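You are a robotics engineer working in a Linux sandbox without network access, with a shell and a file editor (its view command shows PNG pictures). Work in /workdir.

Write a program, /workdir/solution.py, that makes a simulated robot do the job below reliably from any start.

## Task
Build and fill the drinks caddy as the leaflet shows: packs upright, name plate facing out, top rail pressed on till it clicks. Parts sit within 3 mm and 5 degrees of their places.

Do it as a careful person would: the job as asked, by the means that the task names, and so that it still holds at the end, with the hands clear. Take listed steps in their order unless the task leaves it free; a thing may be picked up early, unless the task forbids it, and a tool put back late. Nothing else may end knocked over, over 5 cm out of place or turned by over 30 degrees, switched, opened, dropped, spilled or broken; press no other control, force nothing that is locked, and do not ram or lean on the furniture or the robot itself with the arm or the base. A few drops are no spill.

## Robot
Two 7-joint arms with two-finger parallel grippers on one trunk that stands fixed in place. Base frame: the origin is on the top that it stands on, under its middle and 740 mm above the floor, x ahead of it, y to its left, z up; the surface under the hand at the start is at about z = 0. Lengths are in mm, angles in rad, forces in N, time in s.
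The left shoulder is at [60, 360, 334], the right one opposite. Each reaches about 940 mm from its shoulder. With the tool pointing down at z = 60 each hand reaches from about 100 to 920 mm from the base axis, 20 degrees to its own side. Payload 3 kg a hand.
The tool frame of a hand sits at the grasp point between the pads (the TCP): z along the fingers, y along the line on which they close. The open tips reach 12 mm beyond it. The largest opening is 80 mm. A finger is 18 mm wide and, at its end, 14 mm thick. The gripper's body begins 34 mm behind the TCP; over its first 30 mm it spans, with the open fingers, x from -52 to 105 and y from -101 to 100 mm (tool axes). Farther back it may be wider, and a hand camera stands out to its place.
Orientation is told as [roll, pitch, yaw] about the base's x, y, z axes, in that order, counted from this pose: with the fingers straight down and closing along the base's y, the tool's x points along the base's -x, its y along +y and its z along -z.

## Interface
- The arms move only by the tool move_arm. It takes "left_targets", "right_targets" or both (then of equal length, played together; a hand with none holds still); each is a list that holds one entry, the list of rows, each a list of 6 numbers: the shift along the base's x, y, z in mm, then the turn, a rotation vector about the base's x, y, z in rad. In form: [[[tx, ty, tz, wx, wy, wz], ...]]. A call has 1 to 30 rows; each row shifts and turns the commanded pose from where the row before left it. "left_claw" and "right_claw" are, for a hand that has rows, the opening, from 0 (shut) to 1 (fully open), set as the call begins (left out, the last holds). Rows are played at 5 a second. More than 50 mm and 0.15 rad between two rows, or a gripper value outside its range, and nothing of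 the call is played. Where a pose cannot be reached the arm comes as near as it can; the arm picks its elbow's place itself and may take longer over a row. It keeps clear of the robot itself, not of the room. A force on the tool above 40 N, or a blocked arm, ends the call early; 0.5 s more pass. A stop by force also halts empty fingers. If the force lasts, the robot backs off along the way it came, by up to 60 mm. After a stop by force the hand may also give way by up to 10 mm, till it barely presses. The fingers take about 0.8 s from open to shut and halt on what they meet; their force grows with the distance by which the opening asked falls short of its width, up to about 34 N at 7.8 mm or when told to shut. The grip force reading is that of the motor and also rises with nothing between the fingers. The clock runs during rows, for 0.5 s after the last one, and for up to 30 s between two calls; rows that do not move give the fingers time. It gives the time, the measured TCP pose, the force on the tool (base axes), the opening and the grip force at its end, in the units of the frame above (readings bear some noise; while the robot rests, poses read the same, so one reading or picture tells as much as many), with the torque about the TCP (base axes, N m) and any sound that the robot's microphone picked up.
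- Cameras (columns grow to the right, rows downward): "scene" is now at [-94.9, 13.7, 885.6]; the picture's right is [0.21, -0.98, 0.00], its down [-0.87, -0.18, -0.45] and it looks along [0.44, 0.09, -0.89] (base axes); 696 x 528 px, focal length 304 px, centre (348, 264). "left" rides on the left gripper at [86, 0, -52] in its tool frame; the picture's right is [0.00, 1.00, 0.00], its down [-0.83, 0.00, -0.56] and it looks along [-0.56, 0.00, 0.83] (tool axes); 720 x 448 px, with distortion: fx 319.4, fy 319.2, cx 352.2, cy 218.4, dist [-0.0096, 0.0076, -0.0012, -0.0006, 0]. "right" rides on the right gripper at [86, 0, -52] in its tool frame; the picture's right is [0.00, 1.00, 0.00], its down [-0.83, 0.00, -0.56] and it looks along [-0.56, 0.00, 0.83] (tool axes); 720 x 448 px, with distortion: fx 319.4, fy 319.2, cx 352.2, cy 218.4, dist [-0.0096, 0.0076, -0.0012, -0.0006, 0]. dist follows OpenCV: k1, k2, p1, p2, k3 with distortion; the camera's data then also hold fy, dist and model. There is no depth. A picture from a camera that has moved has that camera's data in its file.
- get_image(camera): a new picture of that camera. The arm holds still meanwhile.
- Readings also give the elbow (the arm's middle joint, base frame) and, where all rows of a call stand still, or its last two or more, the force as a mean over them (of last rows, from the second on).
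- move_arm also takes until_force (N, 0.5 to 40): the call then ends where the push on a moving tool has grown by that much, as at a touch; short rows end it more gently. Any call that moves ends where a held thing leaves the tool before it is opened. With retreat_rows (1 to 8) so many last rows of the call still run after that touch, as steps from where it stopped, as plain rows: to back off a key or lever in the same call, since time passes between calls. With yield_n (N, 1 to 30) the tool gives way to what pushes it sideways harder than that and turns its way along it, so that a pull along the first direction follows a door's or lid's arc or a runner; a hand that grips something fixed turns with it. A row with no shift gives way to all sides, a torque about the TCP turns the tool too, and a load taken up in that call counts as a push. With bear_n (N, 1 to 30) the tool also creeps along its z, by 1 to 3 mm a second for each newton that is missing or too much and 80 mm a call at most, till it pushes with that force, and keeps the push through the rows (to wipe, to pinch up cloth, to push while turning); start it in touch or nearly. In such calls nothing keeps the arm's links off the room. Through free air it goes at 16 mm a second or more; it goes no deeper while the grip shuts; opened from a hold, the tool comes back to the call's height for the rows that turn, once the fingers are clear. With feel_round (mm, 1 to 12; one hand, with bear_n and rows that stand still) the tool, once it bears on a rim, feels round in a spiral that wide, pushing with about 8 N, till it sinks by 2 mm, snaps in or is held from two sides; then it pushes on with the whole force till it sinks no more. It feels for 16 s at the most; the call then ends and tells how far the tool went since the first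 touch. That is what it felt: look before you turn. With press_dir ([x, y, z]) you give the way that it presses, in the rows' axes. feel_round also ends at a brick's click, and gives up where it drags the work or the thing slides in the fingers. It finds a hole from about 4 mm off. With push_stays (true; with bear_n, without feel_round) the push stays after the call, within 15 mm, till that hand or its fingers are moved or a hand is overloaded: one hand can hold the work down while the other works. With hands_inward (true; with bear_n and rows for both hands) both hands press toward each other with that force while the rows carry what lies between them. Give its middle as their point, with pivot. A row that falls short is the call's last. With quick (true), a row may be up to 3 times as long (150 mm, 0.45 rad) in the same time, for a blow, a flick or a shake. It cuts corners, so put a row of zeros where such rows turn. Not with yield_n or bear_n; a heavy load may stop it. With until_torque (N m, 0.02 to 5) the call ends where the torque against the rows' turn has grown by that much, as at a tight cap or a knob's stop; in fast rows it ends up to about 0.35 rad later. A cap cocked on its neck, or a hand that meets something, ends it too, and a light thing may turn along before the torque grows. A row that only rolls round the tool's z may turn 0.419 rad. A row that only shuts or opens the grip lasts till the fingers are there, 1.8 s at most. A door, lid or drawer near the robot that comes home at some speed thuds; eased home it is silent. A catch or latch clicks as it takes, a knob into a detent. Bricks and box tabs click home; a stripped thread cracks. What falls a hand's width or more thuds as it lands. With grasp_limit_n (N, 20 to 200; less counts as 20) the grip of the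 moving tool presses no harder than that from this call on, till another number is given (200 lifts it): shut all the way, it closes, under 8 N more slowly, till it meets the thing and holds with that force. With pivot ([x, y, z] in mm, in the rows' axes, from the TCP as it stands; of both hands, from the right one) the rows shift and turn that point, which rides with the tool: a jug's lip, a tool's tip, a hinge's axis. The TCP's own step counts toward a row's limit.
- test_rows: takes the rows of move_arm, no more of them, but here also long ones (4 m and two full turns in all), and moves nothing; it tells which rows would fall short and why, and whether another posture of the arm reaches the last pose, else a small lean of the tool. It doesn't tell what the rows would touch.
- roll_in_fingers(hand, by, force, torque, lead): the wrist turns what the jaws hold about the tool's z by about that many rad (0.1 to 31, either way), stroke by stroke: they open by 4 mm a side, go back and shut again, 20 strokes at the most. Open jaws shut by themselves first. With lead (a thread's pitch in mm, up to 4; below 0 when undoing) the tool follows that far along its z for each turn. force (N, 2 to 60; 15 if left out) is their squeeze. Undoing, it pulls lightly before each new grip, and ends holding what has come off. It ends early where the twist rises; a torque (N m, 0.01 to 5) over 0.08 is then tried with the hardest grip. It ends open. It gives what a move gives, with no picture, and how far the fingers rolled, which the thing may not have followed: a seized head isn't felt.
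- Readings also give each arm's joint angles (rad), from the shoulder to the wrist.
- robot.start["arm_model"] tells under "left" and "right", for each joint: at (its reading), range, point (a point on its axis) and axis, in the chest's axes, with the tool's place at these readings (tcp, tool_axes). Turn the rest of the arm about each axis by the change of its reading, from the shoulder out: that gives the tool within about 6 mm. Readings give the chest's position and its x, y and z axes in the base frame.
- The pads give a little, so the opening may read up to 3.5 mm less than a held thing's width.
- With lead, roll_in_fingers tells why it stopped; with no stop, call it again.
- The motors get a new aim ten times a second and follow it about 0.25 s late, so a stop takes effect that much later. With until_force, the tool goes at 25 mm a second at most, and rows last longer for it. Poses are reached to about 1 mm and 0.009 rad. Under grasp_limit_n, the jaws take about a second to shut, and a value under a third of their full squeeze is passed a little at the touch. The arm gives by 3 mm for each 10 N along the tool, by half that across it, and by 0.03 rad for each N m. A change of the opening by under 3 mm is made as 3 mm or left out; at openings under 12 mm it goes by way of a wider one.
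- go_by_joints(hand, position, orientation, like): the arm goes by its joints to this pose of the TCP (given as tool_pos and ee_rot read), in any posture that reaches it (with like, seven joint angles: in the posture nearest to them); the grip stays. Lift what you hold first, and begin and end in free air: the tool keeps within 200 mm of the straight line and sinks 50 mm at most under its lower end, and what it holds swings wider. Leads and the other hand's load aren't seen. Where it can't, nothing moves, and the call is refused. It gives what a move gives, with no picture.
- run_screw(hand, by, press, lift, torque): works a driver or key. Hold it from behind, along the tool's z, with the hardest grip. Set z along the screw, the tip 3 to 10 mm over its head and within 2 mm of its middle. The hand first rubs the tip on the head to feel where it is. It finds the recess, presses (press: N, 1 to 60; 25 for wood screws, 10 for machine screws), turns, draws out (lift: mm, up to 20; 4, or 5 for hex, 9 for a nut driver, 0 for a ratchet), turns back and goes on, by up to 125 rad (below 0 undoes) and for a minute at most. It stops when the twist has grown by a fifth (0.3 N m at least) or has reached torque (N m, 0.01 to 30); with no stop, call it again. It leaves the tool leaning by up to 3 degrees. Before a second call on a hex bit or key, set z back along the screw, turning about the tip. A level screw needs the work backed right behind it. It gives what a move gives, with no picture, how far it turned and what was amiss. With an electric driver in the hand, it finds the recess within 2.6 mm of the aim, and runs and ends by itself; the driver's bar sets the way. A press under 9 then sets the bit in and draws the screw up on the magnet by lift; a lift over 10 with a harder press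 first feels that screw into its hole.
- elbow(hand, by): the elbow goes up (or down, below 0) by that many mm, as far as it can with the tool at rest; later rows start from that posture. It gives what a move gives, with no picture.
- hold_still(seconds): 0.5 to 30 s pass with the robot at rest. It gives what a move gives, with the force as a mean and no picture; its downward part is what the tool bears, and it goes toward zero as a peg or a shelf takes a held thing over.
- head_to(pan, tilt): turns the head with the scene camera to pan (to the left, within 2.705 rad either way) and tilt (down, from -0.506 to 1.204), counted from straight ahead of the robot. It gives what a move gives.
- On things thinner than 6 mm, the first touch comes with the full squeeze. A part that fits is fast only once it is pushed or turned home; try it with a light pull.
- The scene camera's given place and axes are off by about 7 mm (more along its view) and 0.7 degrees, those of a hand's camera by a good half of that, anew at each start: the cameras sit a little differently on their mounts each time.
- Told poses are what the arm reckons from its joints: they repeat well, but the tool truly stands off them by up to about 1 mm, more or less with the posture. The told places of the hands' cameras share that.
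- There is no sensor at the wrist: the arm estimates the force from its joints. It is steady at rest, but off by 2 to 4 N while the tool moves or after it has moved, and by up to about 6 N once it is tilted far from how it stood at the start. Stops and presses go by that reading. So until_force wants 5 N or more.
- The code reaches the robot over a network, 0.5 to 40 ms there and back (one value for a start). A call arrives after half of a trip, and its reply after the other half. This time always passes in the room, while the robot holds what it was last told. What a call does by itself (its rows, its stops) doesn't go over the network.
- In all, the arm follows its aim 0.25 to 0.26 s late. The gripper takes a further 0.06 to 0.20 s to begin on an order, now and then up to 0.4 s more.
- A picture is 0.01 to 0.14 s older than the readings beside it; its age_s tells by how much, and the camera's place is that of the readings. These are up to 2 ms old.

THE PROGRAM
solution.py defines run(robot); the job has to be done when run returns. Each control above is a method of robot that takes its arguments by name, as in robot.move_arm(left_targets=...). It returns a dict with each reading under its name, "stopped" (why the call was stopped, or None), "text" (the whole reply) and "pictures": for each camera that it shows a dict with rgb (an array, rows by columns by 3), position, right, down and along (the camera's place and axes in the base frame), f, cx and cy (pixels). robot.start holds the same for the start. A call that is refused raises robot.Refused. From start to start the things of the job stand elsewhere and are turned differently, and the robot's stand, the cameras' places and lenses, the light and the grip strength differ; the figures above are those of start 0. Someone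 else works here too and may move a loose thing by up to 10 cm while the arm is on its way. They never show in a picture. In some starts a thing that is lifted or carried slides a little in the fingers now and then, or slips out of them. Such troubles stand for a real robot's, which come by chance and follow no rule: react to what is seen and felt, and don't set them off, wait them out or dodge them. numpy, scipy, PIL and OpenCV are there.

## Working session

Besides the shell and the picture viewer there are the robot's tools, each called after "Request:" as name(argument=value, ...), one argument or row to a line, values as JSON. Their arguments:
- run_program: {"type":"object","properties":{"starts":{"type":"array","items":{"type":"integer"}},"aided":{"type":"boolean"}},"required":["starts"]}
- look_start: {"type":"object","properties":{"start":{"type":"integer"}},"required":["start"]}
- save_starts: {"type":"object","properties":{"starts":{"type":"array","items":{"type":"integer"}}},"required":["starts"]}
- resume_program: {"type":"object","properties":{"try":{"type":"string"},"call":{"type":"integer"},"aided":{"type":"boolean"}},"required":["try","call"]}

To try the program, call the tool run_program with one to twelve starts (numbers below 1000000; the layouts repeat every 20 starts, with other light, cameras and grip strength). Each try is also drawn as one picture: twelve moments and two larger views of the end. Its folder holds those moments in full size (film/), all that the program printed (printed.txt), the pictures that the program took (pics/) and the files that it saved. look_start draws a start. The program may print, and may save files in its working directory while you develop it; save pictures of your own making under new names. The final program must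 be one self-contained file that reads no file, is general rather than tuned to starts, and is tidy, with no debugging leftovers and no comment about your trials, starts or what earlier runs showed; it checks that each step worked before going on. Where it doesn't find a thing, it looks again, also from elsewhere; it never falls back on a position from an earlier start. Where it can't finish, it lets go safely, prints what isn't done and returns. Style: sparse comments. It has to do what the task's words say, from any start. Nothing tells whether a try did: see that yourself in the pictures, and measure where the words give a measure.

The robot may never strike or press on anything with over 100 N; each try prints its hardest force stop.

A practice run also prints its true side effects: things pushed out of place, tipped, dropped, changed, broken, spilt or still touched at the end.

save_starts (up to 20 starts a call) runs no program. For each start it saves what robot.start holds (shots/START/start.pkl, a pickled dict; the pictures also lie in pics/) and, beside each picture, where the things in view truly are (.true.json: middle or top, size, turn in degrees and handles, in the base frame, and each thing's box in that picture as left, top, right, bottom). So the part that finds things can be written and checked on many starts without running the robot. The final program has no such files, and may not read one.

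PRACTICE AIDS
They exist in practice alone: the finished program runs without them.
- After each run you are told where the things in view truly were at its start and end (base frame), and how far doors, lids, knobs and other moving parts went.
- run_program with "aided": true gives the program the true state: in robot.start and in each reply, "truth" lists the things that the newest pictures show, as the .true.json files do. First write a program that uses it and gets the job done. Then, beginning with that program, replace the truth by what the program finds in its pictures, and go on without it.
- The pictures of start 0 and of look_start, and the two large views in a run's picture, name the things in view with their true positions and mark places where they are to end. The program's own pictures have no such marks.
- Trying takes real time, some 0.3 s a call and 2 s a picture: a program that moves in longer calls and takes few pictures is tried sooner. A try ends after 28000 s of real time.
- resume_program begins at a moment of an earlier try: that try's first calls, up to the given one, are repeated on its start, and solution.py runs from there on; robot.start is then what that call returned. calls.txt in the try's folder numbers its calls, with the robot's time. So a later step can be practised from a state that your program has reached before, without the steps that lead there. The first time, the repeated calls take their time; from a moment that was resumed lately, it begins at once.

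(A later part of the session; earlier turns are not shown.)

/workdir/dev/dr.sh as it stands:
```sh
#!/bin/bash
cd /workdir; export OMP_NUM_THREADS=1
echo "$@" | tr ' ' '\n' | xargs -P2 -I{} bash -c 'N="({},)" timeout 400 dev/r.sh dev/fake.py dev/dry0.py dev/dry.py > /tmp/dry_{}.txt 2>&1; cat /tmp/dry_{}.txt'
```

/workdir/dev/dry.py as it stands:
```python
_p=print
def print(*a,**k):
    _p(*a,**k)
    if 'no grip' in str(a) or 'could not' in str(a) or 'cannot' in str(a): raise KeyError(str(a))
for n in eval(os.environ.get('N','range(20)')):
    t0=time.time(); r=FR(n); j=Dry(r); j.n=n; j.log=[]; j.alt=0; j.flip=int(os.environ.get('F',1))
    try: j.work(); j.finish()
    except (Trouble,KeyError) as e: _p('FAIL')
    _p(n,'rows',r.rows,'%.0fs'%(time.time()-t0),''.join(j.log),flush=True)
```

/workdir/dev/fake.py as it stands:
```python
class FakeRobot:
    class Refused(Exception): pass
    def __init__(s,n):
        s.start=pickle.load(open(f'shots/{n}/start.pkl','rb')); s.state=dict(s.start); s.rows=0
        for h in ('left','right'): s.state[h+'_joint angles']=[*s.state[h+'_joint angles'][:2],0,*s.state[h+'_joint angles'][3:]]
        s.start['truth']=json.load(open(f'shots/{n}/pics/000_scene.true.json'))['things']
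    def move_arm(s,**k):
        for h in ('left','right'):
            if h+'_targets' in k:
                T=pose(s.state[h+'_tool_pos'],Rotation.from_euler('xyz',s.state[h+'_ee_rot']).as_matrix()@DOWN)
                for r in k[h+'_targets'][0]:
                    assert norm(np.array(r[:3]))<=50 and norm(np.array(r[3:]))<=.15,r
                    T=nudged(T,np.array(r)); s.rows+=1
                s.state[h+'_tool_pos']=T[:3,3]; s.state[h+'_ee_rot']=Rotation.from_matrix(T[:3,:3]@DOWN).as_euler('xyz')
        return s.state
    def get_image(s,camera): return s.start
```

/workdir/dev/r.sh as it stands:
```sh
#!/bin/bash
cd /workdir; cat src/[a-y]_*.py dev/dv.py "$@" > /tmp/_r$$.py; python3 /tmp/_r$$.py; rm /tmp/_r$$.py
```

```bash
cd /workdir && cat src/c_vision.py src/d_search.py
```

```text
# ---------------------------------------------------------------- fitting shapes to pictures

PIXEL_NOISE, BLUR_NOISE, SURFACE_NOISE = 0.7, 0.5, 0.12
POSE_NOISE = np.array([0.4, 0.4, 0.4, 0.001, 0.001, 0.001])
MOUNT_NOISE = np.array([3, 3, 4, 0.007, 0.007, 0.007])
RESTING = np.array([8, 8, 0.7, 0.003, 0.003, 0.1])
ANYHOW = np.array([8, 8, 6, 0.1, 0.1, 0.1])


def camera_pose(picture):
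    axes = np.array([picture[k] for k in ("right", "down", "along")]).T
    return pose(picture["position"], Rotation.from_matrix(axes).as_matrix())


class View:
    """One picture of a hand camera, with the tool's pose when it was taken."""

    def __init__(self, picture, arm):
        self.arm, self.rgb = arm, picture["rgb"].astype(np.float32)
        # The readings tell the tool's place best, the picture's data its axes.
        self.tool = pose(arm.T[:3, 3], camera_pose(picture)[:3, :3] @ arm.mount[:3, :3].T)
        self.told = self.tool @ arm.mount
        self.f = np.array([picture["f"], picture.get("fy", picture["f"])])
        self.centre = np.array([picture["cx"], picture["cy"]])
        self.dist = np.array(picture.get("dist", np.zeros(5)), float)
        self.size = np.array(self.rgb.shape[1::-1])
        self.free = None
        self.fingers = [(Shape(finger_boxes(arm.width) + GROW * (0.5 + arm.doubt)), self.tool)]

    @property
    def camera(self):
        return self.told @ self.arm.mount_error

    def project(self, points):
        c = apply(inv(self.camera), points)
        z = np.maximum(c[..., 2], 1.0)
        x, y = c[..., 0] / z, c[..., 1] / z
        r = np.minimum(x * x + y * y, 3.0)
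        k1, k2, p1, p2 = self.dist[:4]
        g = 1 + r * (k1 + r * k2)
        uv = np.stack([x * g + 2 * p1 * x * y + p2 * (r + 2 * x * x),
                       y * g + 2 * p2 * x * y + p1 * (r + 2 * y * y)], -1)
        return np.where(c[..., 2:] > 10, uv * self.f + self.centre, -1e3)

    def sample(self, uv):
        grid = uv.reshape(len(uv), -1, 2).astype(np.float32)
        return cv2.remap(self.rgb, grid, None, cv2.INTER_LINEAR, borderMode=cv2.BORDER_REPLICATE).reshape(uv.shape[:-1] + (3,))

    def frames(self, uv):
        return ((uv > 4) & (uv < self.size - 5)).all(-1)

    def unmasked(self):
        """Which pixels show something else than the fingers and what has been masked."""
        free = np.ones(self.rgb.shape[:2], np.uint8) if self.free is None else self.free.copy()
        for low, high in self.fingers[0][0].boxes + GROW:
            corners = self.project(apply(self.tool, np.where(CORNERS > 0, high, low)))
            cv2.fillConvexPoly(free, cv2.convexHull(corners.astype(np.int32)), 0)
        return free

    def sees(self, points, screens=()):
        """Which points lie in the picture and behind neither the fingers nor a (shape, pose) of screens."""
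        uv = self.project(points)
        ok = self.frames(uv)
        if self.free is not None:
            ok[ok] = self.free[tuple(np.rint(uv[ok]).astype(int).T[::-1])]
        for shape, T in [*self.fingers, *screens]:
            back = inv(T)
            ok[ok] = ~hidden(apply(back, self.camera[:3, 3]), apply(back, points[ok]), shape.boxes - GROW * 0.6)
        return ok


class Edges:
    """Contrast profiles across the visible edges of a shape, in one view."""
    STEP = 0.5

    def __init__(self, view, shape, T, reach, screens=()):
        R, camera = T[:3, :3], view.camera
        e = shape.outline(apply(inv(T), camera[:3, 3]))
        a, b = apply(T, e[:, :3]), apply(T, e[:, 3:6])
        ray = camera[:3, 3] - (a + b) / 2
        ray /= norm(ray)[:, None]
        facing = np.stack([(ray * (e[:, k:k + 3] @ R.T)).sum(1) for k in (6, 9)], 1)
        along = view.project(b) - view.project(a)
        ok = (facing.max(1) > 0.05) & (norm(along) > 2.5)
        ok &= view.sees(np.vstack([a, b]), [(shape, T), *screens]).reshape(2, -1).all(0)
        self.view, self.index, self.count = view, np.flatnonzero(ok), ok.sum()
        if not self.count:
            return
        e, a, b, along, facing = e[ok], a[ok], b[ok], along[ok], facing[ok]
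        self.points, self.weight = (a + b) / 2, np.minimum(norm(along), 20) / 20
        runs = np.abs(e[:, 3:6] - e[:, :3]).argmax(1)
        totals = np.bincount(runs, self.weight)
        self.share = self.weight * np.minimum(np.sqrt(totals.max() / totals[runs]), 4)
        normal = along[:, ::-1] * (1, -1) / norm(along)[:, None]
        c = apply(inv(camera), self.points)
        slope = normal * view.f / c[:, 2:]
        self.slope = np.c_[slope, -(slope * c[:, :2]).sum(1) / c[:, 2]] @ camera[:3, :3].T

        self.half = int(reach / self.STEP) + 2
        offsets = np.arange(-self.half - 2, self.half + 3) * self.STEP
        spots = view.project(a[:, None] + (b - a)[:, None] * np.linspace(0.05, 0.95, 9)[:, None])
        colour = view.sample(spots[:, :, None] + normal[:, None, None] * offsets[:, None]).mean(1)
        change = (colour[:, 4:] + colour[:, 3:-1] - colour[:, 1:-3] - colour[:, :-4]) / 3
        change /= colour.mean(2, keepdims=True).mean(1, keepdims=True) + 12
        grey = change.mean(2)
        tint = norm(change - grey[..., None])
        outward = np.array([(self.slope * (e[:, k:k + 3] @ R.T)).sum(1) for k in (6, 9)])
        self.outward, self.bulge = np.sign(outward).mean(0), outward.sum(0)
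        sign = (-e[:, 12] * np.sign(outward[1]) * (facing[:, 0] > 0.05))[:, None]
        grey = np.where(sign == 0, grey, np.maximum(grey * sign, 0))
        self.contrast = np.hypot(grey, np.where(sign == 0, 1.0, 0.5) * tint)
        self.response = self.contrast ** 2 / (self.contrast ** 2 + 0.04 ** 2)
        self.crest = self.response * (self.contrast / (cv2.dilate(self.contrast, np.ones((1, 9))) + 1e-6)) ** 2

    def jacobian(self, origin):
        return np.c_[self.slope, np.cross(self.points - origin, self.slope)]

    def score(self, origin, twists, slack):
        """Summed edge evidence, within slack pixels, with the shape moved by each twist."""
        crest = cv2.GaussianBlur(cv2.dilate(self.crest, np.ones((1, 2 * int(slack) + 1))), (0, 1), slack + 0.3)
        k = np.rint(twists @ self.jacobian(origin).T / self.STEP).astype(int)
        return crest[np.arange(self.count), np.clip(k + self.half, 0, 2 * self.half)] @ self.share

    def match(self, spread):
        """Offset in pixels to the likeliest contrast peak of each edge, and that peak's response."""
        c = self.contrast
        at = np.arange(1 - self.half, self.half) * self.STEP
        peak = (c[:, 1:-1] >= c[:, :-2]) & (c[:, 1:-1] > c[:, 2:])
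        merit = peak * np.sqrt(c[:, 1:-1]) * np.exp(-0.5 * (at / spread) ** 2)
        k, rows = merit.argmax(1), np.arange(self.count)
        lo, mid, hi = c[rows, k], c[rows, k + 1], c[rows, k + 2]
        fine = np.clip(0.5 * (lo - hi) / np.minimum(lo - 2 * mid + hi, -1e-9), -0.5, 0.5)
        return at[k] + fine * self.STEP, self.response[rows, k + 1] * peak[rows, k]

    def equations(self, origin, spread):
        """Normal equations for the shape's twist about origin, allowing for a blurred outline and the told pose's error."""
        offset, response = self.match(spread)
        w = np.sqrt(self.weight * self.share) * response * np.maximum(1 - (offset / (2 * spread)) ** 2, 0) ** 2 / PIXEL_NOISE ** 2
        J = self.jacobian(origin)
        N, noise = np.c_[J, self.outward, self.bulge], np.r_[POSE_NOISE, BLUR_NOISE, SURFACE_NOISE]
        shared = (J.T * w) @ N @ np.linalg.inv((N.T * w) @ N + np.diag(noise ** -2.0))
        K = (J.T - shared @ N.T) * w
        return K @ J, K @ offset


def edges_in(views, shape, T, reach, screens=()):
    return [edges for edges in (Edges(view, shape, T, reach, screens) for view in views) if edges.count > 2]


def support(views, shape, T, screens=(), swell=0):
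    """The share of the shape's visible edges that the pictures bear out, with its outline up to swell steps off."""
    found, total = edges_in(views, shape, T, 3, screens), 0
    for e in found:
        crest = cv2.dilate(e.crest, np.ones((1, 3)))
        total += max(crest[np.arange(e.count), e.half + (k * e.outward).astype(int)] @ e.share for k in range(-swell, swell + 1))
    return total / (sum(e.share.sum() for e in found) + 1.5)


def snap(views, shape, T, spans, screens=(), axes=np.eye(3)):
    """T moved to where the edges agree best, within spans (a twist's six limits, in axes)."""
    spans, turn = np.array(spans, float), np.kron(np.eye(2), axes)
    found = edges_in(views, shape, T, 0, screens)
    if not found:
        return T
    pace = np.abs(np.vstack([edges.jacobian(T[:3, 3]) for edges in found]) @ turn)
    found = edges_in(views, shape, T, np.percentile(pace @ spans, 90) + 3, screens)
    pace = np.percentile(pace, 95, axis=0)
    slack = 0.8
    while np.prod(2 * np.ceil(spans * pace / slack) + 1) > 4000:
        slack *= 1.15
    counts = np.ceil(spans * pace / slack)
    cell, best = spans / np.maximum(counts, 1), np.zeros((1, 6))
    while True:
        grid = np.stack(np.meshgrid(*[np.arange(-n, n + 1) for n in counts]), -1).reshape(-1, 6)
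        twists = np.unique((best[:, None] + grid * cell).reshape(-1, 6).round(6), axis=0)
        score = sum(edges.score(T[:3, 3], twists @ turn.T, slack) for edges in found)
        score *= 1 - 0.04 * norm(twists / (spans + 1e-9)) ** 2
        best = twists[np.argsort(-score)[:max(8, 2000 // 3 ** np.count_nonzero(spans))]]
        if slack < 1:
            return nudged(T, turn @ best[0])
        slack, cell, counts = slack / 2, cell / 2, np.minimum(counts, 1)


def fit(views, shape, T, sigmas=RESTING, screens=(), spreads=(2, 1.3, 1), prior=None, axes=np.eye(3)):
    """The pose that suits the edges best; sigmas (in axes) tell how far it may lie from the prior."""
    prior = T if prior is None else prior
    turn = np.kron(np.eye(2), axes)
    stiffness = turn @ np.diag(np.asarray(sigmas) ** -2.0) @ turn.T
    for spread in spreads:
        H, g = stiffness.copy(), stiffness @ gap(T, prior)
        for edges in edges_in(views, shape, T, 2 * spread + 1, screens):
            h, pull = edges.equations(T[:3, 3], spread)
            H, g = H + h, g + pull
        T = nudged(T, np.linalg.solve(H, g))
    return T


def calibrate(arm, views, thing):
    """Finds how the hand's camera truly sits, together with the pose of a resting thing."""
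    shape, prior = thing.shape, thing.T
    stiffness = np.r_[MOUNT_NOISE, RESTING] ** -2.0
    for spans in ((16, 16, 12, 0, 0, 0.04), (7, 7, 5, 0, 0, 0.02), (4, 4, 3, 0, 0, 0.01), None, None, None):
        H, g = np.diag(stiffness), stiffness * np.r_[gap(arm.mount_error, np.eye(4)), gap(thing.T, prior)]
        for view in views:
            T = thing.T
            if spans:
                T = fit([view], shape, snap([view], shape, T, spans), (5, 5, 5, 0.01, 0.01, 0.02))
            if support([view], shape, T) < 0.45:
                continue
            h, pull = Edges(view, shape, T, 3).equations(T[:3, 3], 1)
            R, arm_of_turn = view.camera[:3, :3], T[:3, 3] - view.camera[:3, 3]
            A = np.c_[-np.kron(np.eye(2), R), np.eye(6)]
            A[:3, 3:6] = -np.cross(R.T, arm_of_turn).T
            H, g = H + A.T @ h @ A, g + A.T @ (pull + h @ gap(thing.T, T))
        step = np.linalg.solve(H, g)
        arm.mount_error = arm.mount_error @ pose(step[:3], rot(step[3:6]))
        thing.T = nudged(thing.T, step[6:])


def pad_offset(views, width):
    """Where the middle between the pads shows in the tool's axes. The mean of the views blurs all else away."""
    blend, pads = copy.copy(views[0]), pads_shape(width)
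    blend.rgb, blend.fingers = np.mean([view.rgb for view in views], 0), []
    T = fit([blend], pads, snap([blend], pads, blend.tool, (3, 3, 3, 0, 0, 0)), (3, 3, 3, 0.002, 0.002, 0.002))
    return (inv(blend.tool) @ T)[:3, 3] * (support([blend], pads, T) > 0.5)


# ---------------------------------------------------------------- searching the pictures

DIRECTIONS = 24


def ridges(rgb):
    """For each direction, counted from down the rows, how clearly (up to 255) an edge runs that way at each pixel."""
    image = cv2.GaussianBlur(np.log(rgb + 12), (0, 0), 0.7)
    gx, gy = (cv2.Sobel(image, cv2.CV_32F, *order) / 8 for order in ((0, 1), (1, 0)))
    xx, xy, yy = (cv2.blur((a * b).mean(2), (2, 2)) for a, b in ((gx, gx), (gx, gy), (gy, gy)))
    scale = 1 / (0.5 * (xx + yy) + 0.5 * cv2.dilate(xx + yy, np.ones((3, 3))) + 0.03 ** 2)
    along, askew = (yy - xx) * scale, -2 * xy * scale
    return np.array([cv2.convertScaleAbs(np.maximum(along * float(np.cos(angle)) + askew * float(np.sin(angle)), 0) ** 2, alpha=255)
                     for angle in np.arange(DIRECTIONS) * 2 * PI / DIRECTIONS])


class Level:
    """What the views agree to see in one level plane: edge strength by direction, on a grid."""

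    def __init__(self, views, z, region, step, blur=3):
        self.z, self.step = z, step
        self.xs, self.ys = (np.arange(lo, hi, step) for lo, hi in region)
        grid = np.stack(np.meshgrid(self.xs, self.ys, [z], indexing="ij"), -1)[:, :, 0]
        self.strength, count = np.zeros((DIRECTIONS,) + grid.shape[:2], np.float32), np.float32(0.7)
        for view in views:
            uv = view.project(grid)
            column, row = np.moveaxis(np.clip(uv, 0, view.size - 1).astype(int), -1, 0)
            seen = cv2.erode(view.unmasked()[row, column] * view.frames(uv), np.ones((3, 3)))
            self.strength += [cv2.dilate(ridge * seen, np.ones((blur, blur))) for ridge in ridges(view.sample(uv))]
            count = count + cv2.dilate(seen, np.ones((blur, blur)))
        self.strength /= 255 * count

    def match(self, lines, yaws):
        """For each grid point, how well an outline (rows of middle and direction) fits there at best, and its yaw."""
        lengthwise = np.abs(lines[:, 2 + np.abs(lines[:, 2:]).sum(0).argmax()]) > 0.5
        weights = np.where(lengthwise, 0.7 / lengthwise.sum(), 0.3 / (~lengthwise).sum()).astype(np.float32)
        pad = int(norm(lines[:, :2]).max() / self.step) + 2
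        padded = np.pad(self.strength, ((0, 0), (pad, pad), (pad, pad)))
        rows, columns = self.strength.shape[1:]
        best, turned = np.zeros((2, rows, columns), np.float32)
        for yaw in yaws:
            R = rot(EZ * yaw)[:2, :2]
            offsets = np.rint(lines[:, :2] @ R.T / self.step).astype(int) + pad
            kinds = np.rint((np.arctan2(lines[:, 3], lines[:, 2]) + yaw) / PI * DIRECTIONS).astype(int)
            score = np.zeros_like(best)
            for (i, j), k, weight in zip(offsets, kinds % DIRECTIONS, weights):
                score += weight * padded[k, i:i + rows, j:j + columns]
            turned[score > best] = yaw
            best = np.maximum(best, score)
        return best, turned

    def peaks(self, score, turned, count, half):
        """The best places, at most two within each outline of these half sizes."""
        size = 2 * int(4 / self.step) + 1
        i, j = np.nonzero((score >= cv2.dilate(score, np.ones((size, size)))) & (score > 0))
        found = []
        for k in np.argsort(-score[i, j])[:30 * count]:
            T = flat(self.xs[i[k]], self.ys[j[k]], self.z, turned[i[k], j[k]])
            if sum((np.abs(apply(inv(other), T[:3, 3])[:2]) < half + 4).all() for other in found) < 2:
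                found.append(T)
            if len(found) == count:
                break
        return found


def top_outline(shape, R=np.eye(3)):
    """For a shape resting with axes R: the edges of its upper face, and the heights of that face and of its foot."""
    a, b = shape.edges[:, :3] @ R.T, shape.edges[:, 3:6] @ R.T
    middle = (shape.lo + shape.hi) / 2 @ R.T
    level = np.abs(a[:, 2] - b[:, 2]) < 0.1
    top = a[level, 2].max()
    upper = level & (a[:, 2] > top - 0.5)
    lines = np.c_[((a + b) / 2 - middle)[upper, :2], ((b - a) / norm(b - a)[:, None])[upper, :2]]
    return lines, pose((-middle[0], -middle[1], -top), R), top - (np.array([shape.lo, shape.hi]) @ R[2]).min()


def candidates(views, shape, floor, region, count, R=np.eye(3), step=1.5, yaws=(0, PI), blur=3):
    """Poses where the shape may rest on the floor height, the likeliest first."""
    lines, below, height = top_outline(shape, R)
    reach = norm(lines[:, :2]).max()
    level = Level(views, floor + height, np.array(region) + (-reach, reach), step, blur)
    score, turned = level.match(lines[::len(lines) // 80 + 1], np.arange(*yaws, 0.6 * blur * step / reach))
    return [T @ below for T in level.peaks(score, turned, count, np.abs(lines[:, :2]).max(0))]


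def likeness(view, strength, edges, poses):
    """For each pose, the summed strength along the edges that face the camera, and their number."""
    seen, e = (inv(view.camera) @ poses)[:, :3].astype(np.float32), edges.T.astype(np.float32)
    eye = -(seen[..., :3] * seen[..., 3:]).sum(1)
    facing = np.maximum(*(eye @ e[k:k + 3] - (e[:3] * e[k:k + 3]).sum(0) for k in (6, 9))) > 0
    a, b = (np.moveaxis(seen[..., :3] @ e[k:k + 3] + seen[..., 3:], 1, 0) for k in (0, 3))
    a, b = (p[:2] / np.maximum(p[2], 1) for p in (a, b))
    kind = np.rint(np.arctan2(*(b - a)) * (DIRECTIONS / PI)).astype(int) % DIRECTIONS
    column, row = (np.clip((a[k] + b[k]) * float(view.f[k] / 2) + float(view.centre[k]), 0, view.size[k] - 1.0).astype(int) for k in (0, 1))
    value = strength[kind, row, column] * facing
    return np.array([value.sum(1), (value != 0).sum(1)])


def hunt(views, strengths, shape, poses, sway, count):
    """The poses that suit the edges best, found by letting the better of many stray in their own axes, less in each round."""
    random, middle, outline = np.random.default_rng(0), pose((shape.lo + shape.hi) / 2), shape.outline(1e4 * EY)
    for slack in (6, 4, 3, 2, 1):
        edges, total = outline[::len(outline) // (40 + 240 // slack) + 1], 0
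        for view, strength in zip(views, strengths):
            spread = [cv2.blur(cv2.dilate(ridge, np.ones((slack + 1,) * 2)), (slack,) * 2) for ridge in strength]
            excess = np.array([ridge.astype(np.int16) - cv2.blur(ridge, (41, 41)) - 13 for ridge in spread])
            excess[:, [0, -1]] = excess[..., [0, -1]] = 0
            total += np.hstack([likeness(view, excess, edges, poses[k:k + 1000]) for k in range(0, len(poses), 1000)])
        poses = distinct(shape, poses[np.argsort(-total[0] / np.sqrt(total[1] + 10))[:3000]], 100 if slack > 1 else count)
        if slack > 1:
            twists = random.normal(size=(100, len(poses), 6)) * sway * slack / 6
            twists[0] = 0
            poses = (poses @ twisted(middle, twists) @ inv(middle)).reshape(-1, 4, 4)
    return poses


def distinct(shape, poses, count, apart=4.0):
    """The first poses that each put the shape's corners somewhere else."""
    corners = np.where(CORNERS > 0, shape.hi, shape.lo) @ poses[:, :3, :3].transpose(0, 2, 1) + poses[:, None, :3, 3]
    kept, left = [], np.ones(len(poses), bool)
    while left.any() and len(kept) < count:
        kept.append(left.argmax())
        left &= norm(corners - corners[kept[-1]]).max(1) > apart
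    return poses[kept]


def overlaps(shape, T, others, by=2.0):
    return any(separation(solids(shape.boxes, T), solids(other.boxes, at), 1) < -by for other, at in others)


def buried(shape, T, others):
    """Whether so much of the shape would lie within the others that no groove, tipping or shifting explains it."""
    points = apply(T, np.random.default_rng(0).uniform(*body_of(shape), (300, 3)))
    dots = np.c_[points, np.zeros_like(points), np.tile(np.eye(3).ravel(), (len(points), 1))]
    return np.mean(separations(dots, np.vstack([solids(other.boxes, at) for other, at in others]), 1) < 0) > 0.3


def alike(shape, A, B):
    """Whether two poses put the shape in nearly the same room."""
    middle = (shape.lo + shape.hi) / 2
    return norm(apply(A, middle) - apply(B, middle)) < 12 and np.abs(A[:3, :3].T @ B[:3, :3]).diagonal().min() > 0.95


def polish(views, shape, T, screens, may_lean):
    """The pose near T that the pictures bear out best, after its support."""
    T = fit(views, shape, snap(views, shape, T, (3, 3, 1.5, 0, 0, 0.02), screens), RESTING, screens)
    score = support(views, shape, T, screens)
    if may_lean and score > 0.35:
        turn = 18 / np.max(shape.hi - shape.lo)
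        leant = fit(views, shape, snap(views, shape, T, (3, 3, 3, turn, turn, turn), screens), ANYHOW, screens)
        if support(views, shape, leant, screens) > score + 0.05:
            return support(views, shape, leant, screens), leant
    return score, T


def search(views, shape, region, count, floors, rests, screens):
    """Up to count poses where the pictures show the shape, apart from the screens and each other, after their supports."""
    rough = [fit(views, shape, T, spreads=(3, 2, 1.3, 1)) for floor in floors for R in rests
             for T in candidates(views, shape, floor, region, 2 * count + 2, R)]
    kept = []
    for T in sorted(rough, key=lambda T: -support(views, shape, T)):
        if len(kept) < count and not overlaps(shape, T, kept) and not buried(shape, T, screens):
            kept.append((shape, T))
    found = [polish(views, shape, T, [*screens, *kept[:k], *kept[k + 1:]], len(rests) > 1) for k, (_, T) in enumerate(kept)]
    found.sort(key=lambda item: -item[0])
    return [(score, T) for k, (score, T) in enumerate(found)
            if not overlaps(shape, T, [(shape, better) for _, better in found[:k]], 3) and not buried(shape, T, screens)]


def unclaimed(view, screens, printed):
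    """The view without the pixels that show the fingers, an edge of a screen or any of a screen with a printed shape."""
    free = view.unmasked()
    for shape, T in screens:
        if shape in printed:
            points = view.project(apply(T, np.random.default_rng(0).uniform(shape.lo, shape.hi, (2000, 3))))
            if view.frames(points).any():
                cv2.fillConvexPoly(free, cv2.convexHull(points[view.frames(points)].astype(np.int32)), 0)
        edges = shape.outline(apply(inv(T), view.camera[:3, 3]))[Edges(view, shape, T, 0, screens).index, :6]
        cv2.polylines(free, view.project(apply(T, edges.reshape(-1, 2, 3))).round().astype(np.int32), False, 0, 3)
    view = copy.copy(view)
    view.free = free
    return view


def along_lines(view, strength, ends):
    """The mean strength along lines in a picture, given by their ends."""
    kind = np.rint(np.arctan2(*(ends[:, 1] - ends[:, 0]).T) / PI * DIRECTIONS).astype(int) % DIRECTIONS
    uv = np.linspace(ends[:, 0], ends[:, 1], 9)
    column, row = np.moveaxis(np.clip(uv, 0, view.size - 1).astype(int), -1, 0)
    return np.sqrt(strength[kind, row, column] / 255 * view.frames(uv)).mean(0) ** 2


def segments(view, strength):
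    """The straight edges of a picture, as the rays to their two ends."""
    grey = np.log(view.rgb.mean(2) / 12 + 1) * 82
    ends = cv2.createLineSegmentDetector().detect(grey.astype(np.uint8))[0].reshape(-1, 2, 2)
    ends = ends[(norm(ends[:, 1] - ends[:, 0]) > 12) & (along_lines(view, strength, ends) > 0.1)]
    return np.insert((ends - view.centre) / view.f, 2, 1, axis=2) @ view.camera[:3, :3].T


def straight_edges(views, strengths):
    """The ends of edges in space, the clearest first: for each edge of a picture, the one that all views bear out best."""
    strengths = [np.array([cv2.dilate(ridge, np.ones((2, 2))) for ridge in strength]) for strength in strengths]
    cameras, found, merits = [(view.camera[:3, 3], segments(view, s)) for view, s in zip(views, strengths)], [], []
    for a, rays in cameras:
        b = np.vstack([np.tile(b, (len(theirs), 1)) for b, theirs in cameras if b is not a])
        theirs = np.vstack([theirs for b, theirs in cameras if b is not a])
        normals = np.cross(theirs[:, 0], theirs[:, 1])
        ends = a + np.moveaxis((normals * (b - a)).sum(1) / (rays @ normals.T), 2, 1)[..., None] * rays[:, None]
        middles = ends.mean(2) - b
        between = (np.cross(theirs[:, 0], middles) * np.cross(middles, theirs[:, 1])).sum(2) > 0
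        ok, merit = between & ((ends[..., 2] > -4) & (ends[..., 2] < 160)).all(2), np.zeros(between.shape)
        merit[ok] = sum(along_lines(view, strength, view.project(ends[ok])) for view, strength in zip(views, strengths))
        found.append(ends[np.arange(len(ends)), merit.argmax(1)])
        merits.append(merit.max(1))
    found = np.vstack(found)
    return found[np.argsort(-np.hstack(merits) ** 2 * np.sqrt(np.minimum(norm(found[:, 1] - found[:, 0]), 60)))]


def unexplained(edges, region, known, count):
    """The first edges in a region that differ from each other and belong to none of the known solids."""
    lo, hi = np.array([*region, (2.5, 130)]).T
    edges, kept = edges[((edges > lo) & (edges < hi)).all((1, 2))], []
    while len(edges) and len(kept) < count:
        dots = solids(np.repeat(np.linspace(*edges[0], 3)[:, None], 2, 1), np.eye(4))
        if separations(dots, known, 5).max() > 2:
            kept.append(edges[0])
        edges = edges[np.minimum(norm(edges - edges[0]).max(1), norm(edges - edges[0, ::-1]).max(1)) > 8]
    return kept


def poses_along(shape, a, b):
    """The poses above the table that put one of the shape's long edges on the line from a to b."""
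    lo, hi = body_of(shape)
    k, length = (hi - lo).argmax(), norm(b - a)
    axis, corners = np.eye(3)[k], np.where(CORNERS > 0, hi, lo)
    starts = [corner + axis * slide for corner in corners[CORNERS[:, k] <= 0] for slide in np.arange(-3, hi[k] - lo[k] - length + 7, 4)]
    line_up = Rotation.align_vectors([b - a], [axis])[0].as_matrix()
    rolled = np.array([pose(a, line_up @ rot(axis * roll)) for roll in np.arange(0, 2 * PI, 0.15)])
    poses = (rolled[:, None] @ np.reshape([pose(-start) for start in starts], (-1, 4, 4))).reshape(-1, 4, 4)
    return poses[(poses[:, 2, :3] @ corners.T).min(1) + poses[:, 2, 3] > -2.5]


def search_fallen(views, shape, region, screens):
    """Poses, at any slant, where unclaimed views may show the shape."""
    if len(views) < 3:
        return []
    known = np.vstack([solids(other.boxes, T) for other, T in screens])
    strengths, count = [ridges(view.rgb) * view.free for view in views], 15 + np.ptp(region[0]) / 18
    poses = [poses_along(shape, *ends) for ends in unexplained(straight_edges(views, strengths), region, known, count)]
    if not sum(map(len, poses)):
        return []
    lo, hi = body_of(shape)
    sway = np.r_[2.5, 2.5, 2.5, 4 / np.maximum(norm((hi - lo) * (1 - np.eye(3))), 40)]
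    return [fit(views, shape, T, ANYHOW, screens, (3, 2, 1.3, 1, 1))
            for T in hunt(views, strengths, shape, np.vstack(poses), sway, 20) if not buried(shape, T, screens)]


def patches(views, shape, T, axis, side, screens):
    """One face of a block as each view shows it: colours at about 2 mm, which of them are seen, and how squarely."""
    half = (shape.hi - shape.lo) / 2
    spans = [np.linspace(2 - h, h - 2, int(h)) for h in np.delete(half, axis)]
    grid = np.insert(np.stack(np.meshgrid(*spans, indexing="ij"), -1), axis, side * half[axis], -1)
    points = apply(T, grid + shape.lo + half)
    for view in views:
        ray = view.camera[:3, 3] - points.mean((0, 1))
        facing = side * ray @ T[:3, axis] / norm(ray)
        if facing > 0.25:
            seen = view.sees(points.reshape(-1, 3), screens).reshape(points.shape[:2])
            if seen.mean() > 0.3:
                yield view.sample(view.project(points)), seen, facing


def tint_of(views, T, screens):
    """A pack's colour, as the logarithms of red and of blue over green."""
    total, weight = np.zeros(2), 1e-6
    for axis, side in itertools.product(range(3), (-1, 1)):
        for rgb, seen, facing in patches(views, PACK, T, axis, side, screens):
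            w = facing ** 2 * np.sqrt(seen.sum())
            total += w * np.median(np.log((rgb[seen][:, [0, 2]] + 5) / (rgb[seen][:, 1:2] + 5)), 0)
            weight += w
    return total / weight


def uprightness(views, T, screens):
    """Above 0 where the cup that is printed on a pack's wide faces lies in the half that T takes for the lower."""
    votes = []
    for side in (-1, 1):
        for rgb, seen, facing in patches(views, PACK, T, 1, side, screens):
            if seen[3:-3, 14:27].mean() > 0.9:
                grey = np.log(rgb.mean(2) + 8)
                ink = np.abs(grey[9:14].mean(0) - (grey[:2].mean(0) + grey[-2:].mean(0)) / 2)
                lower, upper = ink[13:18].mean(), ink[-18:-13].mean()
                votes.append(facing * (lower - upper) / (lower + upper + 0.1))
    return sum(votes)


def lettering(views, T, side, screens):
    """How strongly one face of the name plate is printed above and below its middle, or None if no view shows it."""
    marks = []
    for rgb, seen, _ in patches(views, PLATE, T, 1, side, screens):
        if seen[5:-5, 4:13].mean() > 0.8:
            ink = np.abs(np.diff(np.log(rgb.mean(2) + 8), axis=0))[5:-5].mean(0)
            marks.append((ink[9:13].mean(), ink[4:8].mean()))
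    return max(marks, key=max, default=None)
```

```bash
cd /workdir && grep -h -A0 -E "DRAG|dragged|STROKE" runs/02[6-9]_*/log.txt runs/030*/log.txt | cut -c1-200 | head -40; grep -l DRAG runs/02[0-9]_*/log.txt runs/030*/log.txt; echo; grep -n -A22 "DRAG" runs/029_start125/log.txt | cut -c1-220 | grep -v "lag " | head -60
```

```text
[413 854s r1822] DRAG name plate [415.8 264.1  20.9  90.    0.    2.9]
--
[422 885s r1863] dragged [  0.9  -17.98  -0.3   -0.02  -0.01   0.  ]
--
[461 1014s r2168] DRAG name plate [409.  149.5  13.8 -87.2  -0.1   3.1]
--
[461 1014s r2182] DRAG name plate [409.  149.5  13.8 -87.2  -0.1   3.1]
--
[461 1014s r2200] DRAG name plate [409.  149.5  13.8 -87.2  -0.1   3.1]
--
    T = thing.T; log('DRAG', thing.name, P(T)); o(s, thing, goals); log('dragged', G(T, thing.T))
--
[457 1362s r4328] DRAG divider [263.4 148.3  -0.7   0.    0.  155.5]
--
[466 1421s r4410] dragged [14.95 32.76  0.74  0.03 -0.01  0.  ]
--
[675 2064s r5882] DRAG orange [444.9 -31.2  13.   90.1   0.1 170. ]
--
[685 2123s r5996] dragged [-63.6 -49.7   0.    0.    0.    0. ]
--
[168 424s r1867] DRAG long side [227.1 493.7   1.6  90.1   0.1  95.4]
--
[168 424s r1916] DRAG long side [227.1 493.7   1.6  90.1   0.1  95.4]
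--
[168 424s r1955] DRAG long side [227.1 493.7   1.6  90.1   0.1  95.4]
--
[168 424s r2013] DRAG long side [227.1 493.7   1.6  90.1   0.1  95.4]
--
[168 424s r2078] DRAG long side [227.1 493.7   1.6  90.1   0.1  95.4]
--
[168 424s r2297] DRAG long side [227.1 493.7   1.6  90.1   0.1  95.4]
--
[168 424s r2528] DRAG long side [227.1 493.7   1.6  90.1   0.1  95.4]
--
[168 424s r2689] DRAG long side [227.1 493.7   1.6  90.1   0.1  95.4]
--
[168 424s r2799] DRAG long side [227.1 493.7   1.6  90.1   0.1  95.4]
--
[168 424s r2947] DRAG long side [227.1 493.7   1.6  90.1   0.1  95.4]
--
runs/025_start62/log.txt
runs/025_start66/log.txt
runs/026_start129/log.txt
runs/027_start126/log.txt
runs/027_start129/log.txt
runs/027_start132/log.txt
runs/027_start135/log.txt
runs/027_start136/log.txt
runs/027_start137/log.txt
runs/027_start138/log.txt
runs/027_start139/log.txt
runs/029_start125/log.txt

27:[295 739s r1006] DRAG middle wall [238.4  99.   19.5  51.5  -1.9  22.1]
28-[295 739s r1018] STROKE right on base [ -7.7  14.5  58.9 180.  -11.5  -0.3] [-60.     0.32   0.  ]
29-[296 776s r1054]     move_arm r 30 {'right_claw': 0.0} p [245.9, 79.7, 99.7] F [-2.4, -1.1, 0.4] w 0.0 gf 22.6  
30-[297 777s r1056]     move_arm r 1 {'right_claw': 0.0} p [245.9, 79.7, 99.7] F [-2.3, -1.0, 0.5] w 0.0 gf 23.2  
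32-[298 779s r1059]     move_arm r 11 {'until_force': 7} p [246.9, 79.6, 67.9] F [-1.7, 1.1, 1.2] w 0.0 gf 22.7 STOP in row 8 (right hand): touch 
34-[299 785s r1066]     move_arm r 27 {'until_force': 25} p [300.9, 101.6, 66.6] F [-2.0, -1.3, 0.5] w 0.0 gf 22.8  
36-[300 786s r1068]     move_arm r 4 {} p [300.8, 102.0, 106.4] F [-0.9, 0.4, -0.7] w 0.0 gf 22.6  
38-[300 786s r1068] dragged [55.61 22.54  0.    0.    0.    0.  ]
39-[300 786s r1068] PRINT Trying again: the middle wall lay where no grip suited it
40-[300 786s r1068] FIND AGAIN middle wall [294.  121.5  19.5  51.5  -1.9  22.1]
41-[301 788s r1069]     move_arm r 6 {'right_claw': 1.0} p [238.3, 95.8, 185.9] F [-1.9, 0.6, -0.2] w 79.8 gf 0.1  
43-[303 791s r1073]     move_arm r 9 {'right_claw': 1.0} p [355.6, 65.4, 187.5] F [-3.8, 0.5, 1.1] w 79.8 gf 0.1  
45-[305 794s r1078]     move_arm r 15 {'right_claw': 1.0} p [271.9, 40.6, 185.7] F [-1.0, -1.0, 0.8] w 79.8 gf 0.0  
47-[307 798s r1083]     move_arm r 14 {'right_claw': 1.0} p [359.0, 65.1, 185.8] F [-2.7, 0.4, 1.1] w 79.8 gf 0.0  
49-[309 801s r1088]     move_arm r 14 {'right_claw': 1.0} p [334.5, 152.5, 185.5] F [-1.1, -0.8, 0.7] w 79.8 gf 0.1  
--
55:[310 801s r1152] DRAG middle wall [244.7 101.4  20.3  57.7  -1.9  21.7]
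56-[310 801s r1165] STROKE left on base [-14.   16.7  56.1 180.   11.5  89.2] [ 59.73 -18.87   0.  ]
57-[311 838s r1195]     move_arm r 30 {} p [459.3, -372.0, 297.0] F [-0.8, 0.4, -1.1] w 79.8 gf 0.1  
58-[312 841s r1199]     move_arm r 13 {} p [470.7, -742.5, 274.2] F [-1.0, 0.4, 0.1] w 79.8 gf 0.0  
60-[313 843s r1201]     go_by_joints r 0 {'hand': 'right'} p [470.8, -742.4, 274.2] F [-1.9, 0.2, -1.4] w 79.8 gf 0.0  
61-[314 843s r1202]     move_arm r 1 {} p [470.9, -742.3, 274.1] F [-2.0, 0.1, -1.4] w 79.8 gf 0.1  
64-[315 850s r1210]     move_arm l 30 {'left_claw': 0.0} p [408.8, 183.0, 145.9] F [-0.9, -1.5, 1.1] w 0.0 gf 23.0  
65-[316 853s r1213]     move_arm l 13 {'left_claw': 0.0} p [252.8, 80.0, 97.0] F [-0.5, -1.8, 1.7] w 0.0 gf 23.8  
67-[317 855s r1215]     go_by_joints l 0 {'hand': 'left'} p [252.9, 80.0, 97.0] F [-0.5, -1.8, 1.7] w 0.0 gf 23.1  
68-[318 856s r1215]     move_arm l 1 {} p [252.9, 80.0, 97.0] F [-0.5, -1.8, 1.7] w 0.0 gf 23.1  
71-[319 859s r1220]     move_arm l 11 {'until_force': 7} p [253.3, 80.4, 55.9] F [-0.6, -2.9, 1.0] w 0.0 gf 23.3 STOP in row 11 (left hand): touch 
73-[320 865s r1226]     move_arm l 28 {'until_force': 25} p [190.2, 75.2, 54.1] F [0.4, -2.7, 2.4] w 0.0 gf 23.3  
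75-[321 866s r1227]     move_arm l 4 {} p [190.8, 75.2, 93.8] F [-1.5, -2.7, -0.1] w 0.0 gf 23.9  
77-[321 866s r1227] dragged [-64.6   -0.68   6.16  29.39  13.5   -0.  ]
```

```bash
cd /workdir && dev/dr.sh 3 12 | tail -30
```

```text
12 rows 2182 105s coc/L(0.0;c0)>asidenam/L(0.6;c7)>0.6;0 lon/L(0.4,x-84;c4)>0.4;0 lon/L(0.4;c1)>0.4;0 mid/L(0.2,x-28;c4)>0.2;1 div/L(0.4;c4)>0.4;0 div/L(0.2;c4)>0.2;0 div/L(0.2;c2)>0.2;0 div(0.4;c3)>0.4;0 cha(0.2;c0)>asidediv/L(0.4;c3)>0.4;0 mal/L(0.4;c2)>0.4;0 cha/L(0.4;c1)>0.4;0 cof/L(0.2;c1)>0.2;0 ber/L(0.2;c1)>0.2;0 min/L(0.6;c2)>0.6;0 lem(0.2;c9)<H0,0>>0.8;0 coc/L(0.4;c2)>0.4;0 ora/L(0.6;c10)>asideora/L(0.2;c2)>0.2;0 top/L(0.4;c3)>0.4;0 
3 rows 2144 143s ber/L(0.0;c0)>asidenam(0.8,x32;c8)>0.8;1 lon/L(0.2,x-28;c3)>0.2;0 lon/L(0.6;c2)>0.6;0 mid/L(0.2;c2)>0.2;0 div(0.4;c3)>0.4;0 div(0.2;c1)>0.2;0 div(0.2;c3)>0.2;0 cha(0.2;c0)>asidediv/L(0.2;c2)>0.2;0 div/L(0.2;c2)>0.2;0 ber/L(0.2;c1)>0.2;0 cha/L(0.2;c0)>0.2;0 mal/L(0.2;c1)>0.2;0 coc/L(0.0;c1)>asidecof/L(0.2;c0)>0.2;0 ora/L(0.4;c2)>0.4;0 coc/L(0.4;c1)>0.4;0 lem(0.4;c7)<H0,0>>0.2;0 min/L(0.2;c1)>0.2;0 top/L(0.2;c1)>0.2;0 
```

```bash
cd /workdir && for f in runs/025_start62 runs/026_start129 runs/027_start126 runs/027_start129 runs/027_start132 runs/027_start135 runs/027_start136 runs/027_start137 runs/027_start138 runs/027_start139; do echo "== $f"; awk '/DRAG/{d=$0} /dragged/{print d; print $0; want=1} /found again/{if(want){print $0; want=0}} /bear_n/{print}' $f/log.txt | cut -c1-230 | head -16; done
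```

```text
== runs/025_start62
[247 594s r1287]     move_arm l 4 {'bear_n': 8, 'press_dir': [0, 0, -1]} p [309.5, 395.9, 36.4] F [1.7, -0.7, -1.2] w 0.0 gf 0.1 STOP in row 4 (left hand): the force on the tool passed its limit at 40 N (the readings are from afte
[243 570s r1255] DRAG long side [294.3 395.4  23.6  98.7   0.2  90.8]
[248 596s r1290] dragged [-18.31  -0.25  -2.09   0.3   -8.65   0.  ]
[264 619s r1383] found again [ 284.2  398.2   27.8 -105.2    0.   -87.4] truth long side [310.0, 399.0, 20.0] d=[0.2 0.4 0.7] yaw -87.0 tilt 106 lost: []
[268 663s r1447]     move_arm l 13 {'bear_n': 8, 'press_dir': [0, 0, -1]} p [314.4, 339.5, 35.9] F [1.8, 0.8, 6.3] w 0.0 gf 30.4  stops so far: 1, the hardest at 40 N
[264 619s r1389] DRAG long side [ 284.2  398.2   27.8 -105.2    0.   -87.4]
[269 665s r1450] dragged [  2.73 -59.94   0.     0.     0.     0.  ]
[285 688s r1530] found again [ 289.1  338.2   27.2 -105.1    0.   -87.3] truth long side [315.0, 339.0, 20.0] d=[0.2 0.4 0.1] yaw -87.0 tilt 105 lost: []
== runs/026_start129
[421 884s r1861]     move_arm r 4 {'bear_n': 8, 'press_dir': [0, 0, -1]} p [416.6, 232.8, 31.1] F [-0.9, 7.8, 8.2] w 0.0 gf 30.4  
[413 854s r1822] DRAG name plate [415.8 264.1  20.9  90.    0.    2.9]
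[422 885s r1863] dragged [  0.9  -17.98  -0.3   -0.02  -0.01   0.  ]
[449 963s r2051] found again [412.6 256.7  17.5 -90.    0.    3.1]  lost: []
    T = thing.T; log('DRAG', thing.name, P(T)); o(s, thing, goals); log('dragged', G(T, thing.T))
    T = thing.T; log('DRAG', thing.name, P(T)); o(s, thing, goals); log('dragged', G(T, thing.T))
== runs/027_start126
[465 1419s r4407]     move_arm l 8 {'bear_n': 8, 'press_dir': [0, 0, -1], 'until_force': 22} p [279.7, 181.2, 41.7] F [2.2, -1.4, -0.8] w 0.0 gf 19.0  
[457 1362s r4328] DRAG divider [263.4 148.3  -0.7   0.    0.  155.5]
[466 1421s r4410] dragged [14.95 32.76  0.74  0.03 -0.01  0.  ]
[483 1466s r4704] found again [242.9  85.2  18.4   0.   -0.1  65.3]  lost: []
[684 2122s r5993]     move_arm l 17 {'bear_n': 8, 'press_dir': [0, 0, -1], 'until_force': 22} p [390.7, -40.8, 40.2] F [5.4, -0.8, 8.5] w 0.0 gf 27.9  
[675 2064s r5882] DRAG orange [444.9 -31.2  13.   90.1   0.1 170. ]
[685 2123s r5996] dragged [-63.6 -49.7   0.    0.    0.    0. ]
    log('FIND AGAIN', thing.name, P(thing.T)); o(s, thing); log('found again', P(thing.T), nearest(thing), 'lost:', [t.name for t in s.things if t.lost]); overlay('again_' + thing.name, D.last, [(thing.shape, thing.T)], s.screens(
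== runs/027_start129
== runs/027_start132
== runs/027_start135
[103 296s r807]     move_arm l 13 {'bear_n': 8, 'press_dir': [0, 0, -1], 'until_force': 22} p [184.9, 133.3, 18.6] F [-0.5, 0.6, 1.4] w 0.0 gf 0.1 STOP in row 13 (left hand): the force on the tool passed its limit at 40 N (the rea
[95 249s r712] DRAG name plate [211.5 186.1   2.   90.    0.  -84.7]
[104 297s r808] dragged [-12.42 -61.4    0.08  -0.03  -0.01   0.  ]
[118 326s r1002] found again [201.6 137.7   2.5 -90.   -0.   95.5]  lost: []
== runs/027_start136
[307 777s r2753] DRAG divider [344.5  73.9   2.7  88.7  -0.1  13.5]
[339 873s r3000] dragged [0. 0. 0. 0. 0. 0.]
[349 918s r3124]     move_arm r 12 {'bear_n': 8, 'press_dir': [0, 0, -1], 'until_force': 22} p [387.4, 60.4, 19.5] F [1.1, 0.4, -0.1] w 0.0 gf 23.4 STOP in row 10 (right hand): touch 
[339 873s r3030] DRAG divider [344.5  73.9   2.7  88.7  -0.1  13.5]
[350 919s r3125] dragged [58.34 14.03  0.26  1.26  0.43  0.  ]
[364 939s r3318] found again [ 373.4   81.5    2.4  -88.    -0.  -166.6]  lost: []
[364 939s r3345] DRAG divider [ 373.4   81.5    2.4  -88.    -0.  -166.6]
[376 992s r3468] dragged [0. 0. 0. 0. 0. 0.]
[382 1013s r3728]     move_arm l 13 {'bear_n': 8, 'press_dir': [0, 0, -1], 'until_force': 22} p [390.3, 65.2, 19.6] F [0.0, 0.8, 0.1] w 0.0 gf 0.1 STOP in row 5 (left hand): the force on the tool passed its limit at 40 N (the read
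[376 992s r3496] DRAG divider [ 373.4   81.5    2.4  -88.    -0.  -166.6]
[383 1015s r3730] dragged [54.22 31.39  0.64  1.97  0.43 -0.  ]
[398 1058s r4006] found again [379.5  83.7   3.1  89.9  -0.1  13.2]  lost: []
[405 1120s r4217]     move_arm l 17 {'bear_n': 8, 'press_dir': [0, 0, -1], 'until_force': 22} p [391.6, 69.5, 19.3] F [-0.5, -0.3, -1.3] w 0.0 gf 0.2 STOP in row 4 (left hand): the force on the tool passed its limit at 40 N (the r
[398 1058s r4041] DRAG divider [379.5  83.7   3.1  89.9  -0.1  13.2]
[406 1122s r4220] dragged [46.13 66.24 -0.12  0.11  0.09 -0.  ]
[421 1169s r4470] found again [384.1  88.    2.7  90.    0.   13. ]  lost: []
== runs/027_start137
== runs/027_start138
[354 953s r3792]     move_arm r 13 {'bear_n': 8, 'press_dir': [0, 0, -1], 'until_force': 22} p [174.9, -55.4, 19.6] F [0.9, -0.6, 2.5] w 0.0 gf 0.1 STOP in row 11 (right hand): the force on the tool passed its limit at 40 N (the r
[351 942s r3711] DRAG divider [ 198.6 -105.1   14.3 -106.2    0.2   75.8]
[355 955s r3794] dragged [ -1.86  62.35 -11.31   4.17  15.68   0.  ]
[365 982s r4056] found again [197.4 -98.    3.8 -91.9   0.   77.8]  lost: []
[434 1316s r4931]     move_arm r 12 {'bear_n': 8, 'press_dir': [0, 0, -1], 'until_force': 22} p [178.1, -76.7, 20.7] F [0.0, 1.3, 2.7] w 0.0 gf 28.5 STOP in row 5 (right hand): touch stops so far: 2, the hardest at 40 N
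[431 1278s r4833] DRAG divider [197.4 -98.    3.8 -91.9   0.   77.8]
[435 1318s r4933] dragged [12.67 58.65 -0.84  0.42  1.84  0.  ]
[445 1337s r5030] found again [198.3 -94.1   3.7 -91.7   0.2  77.8]  lost: []
[448 1378s r5093]     move_arm r 12 {'bear_n': 8, 'press_dir': [0, 0, -1], 'until_force': 22} p [178.4, -83.3, 20.6] F [-1.2, 0.2, 0.9] w 0.0 gf 0.2 STOP in row 3 (right hand): the force on the tool passed its limit at 40 N (the r
[445 1337s r5034] DRAG divider [198.3 -94.1   3.7 -91.7   0.2  77.8]
[449 1380s r5095] dragged [12.67 58.64 -0.73  0.52  1.6  -0.  ]
[461 1403s r5206] found again [198.  -92.1   3.7 -90.8   0.2  77.8]  lost: []
== runs/027_start139
```

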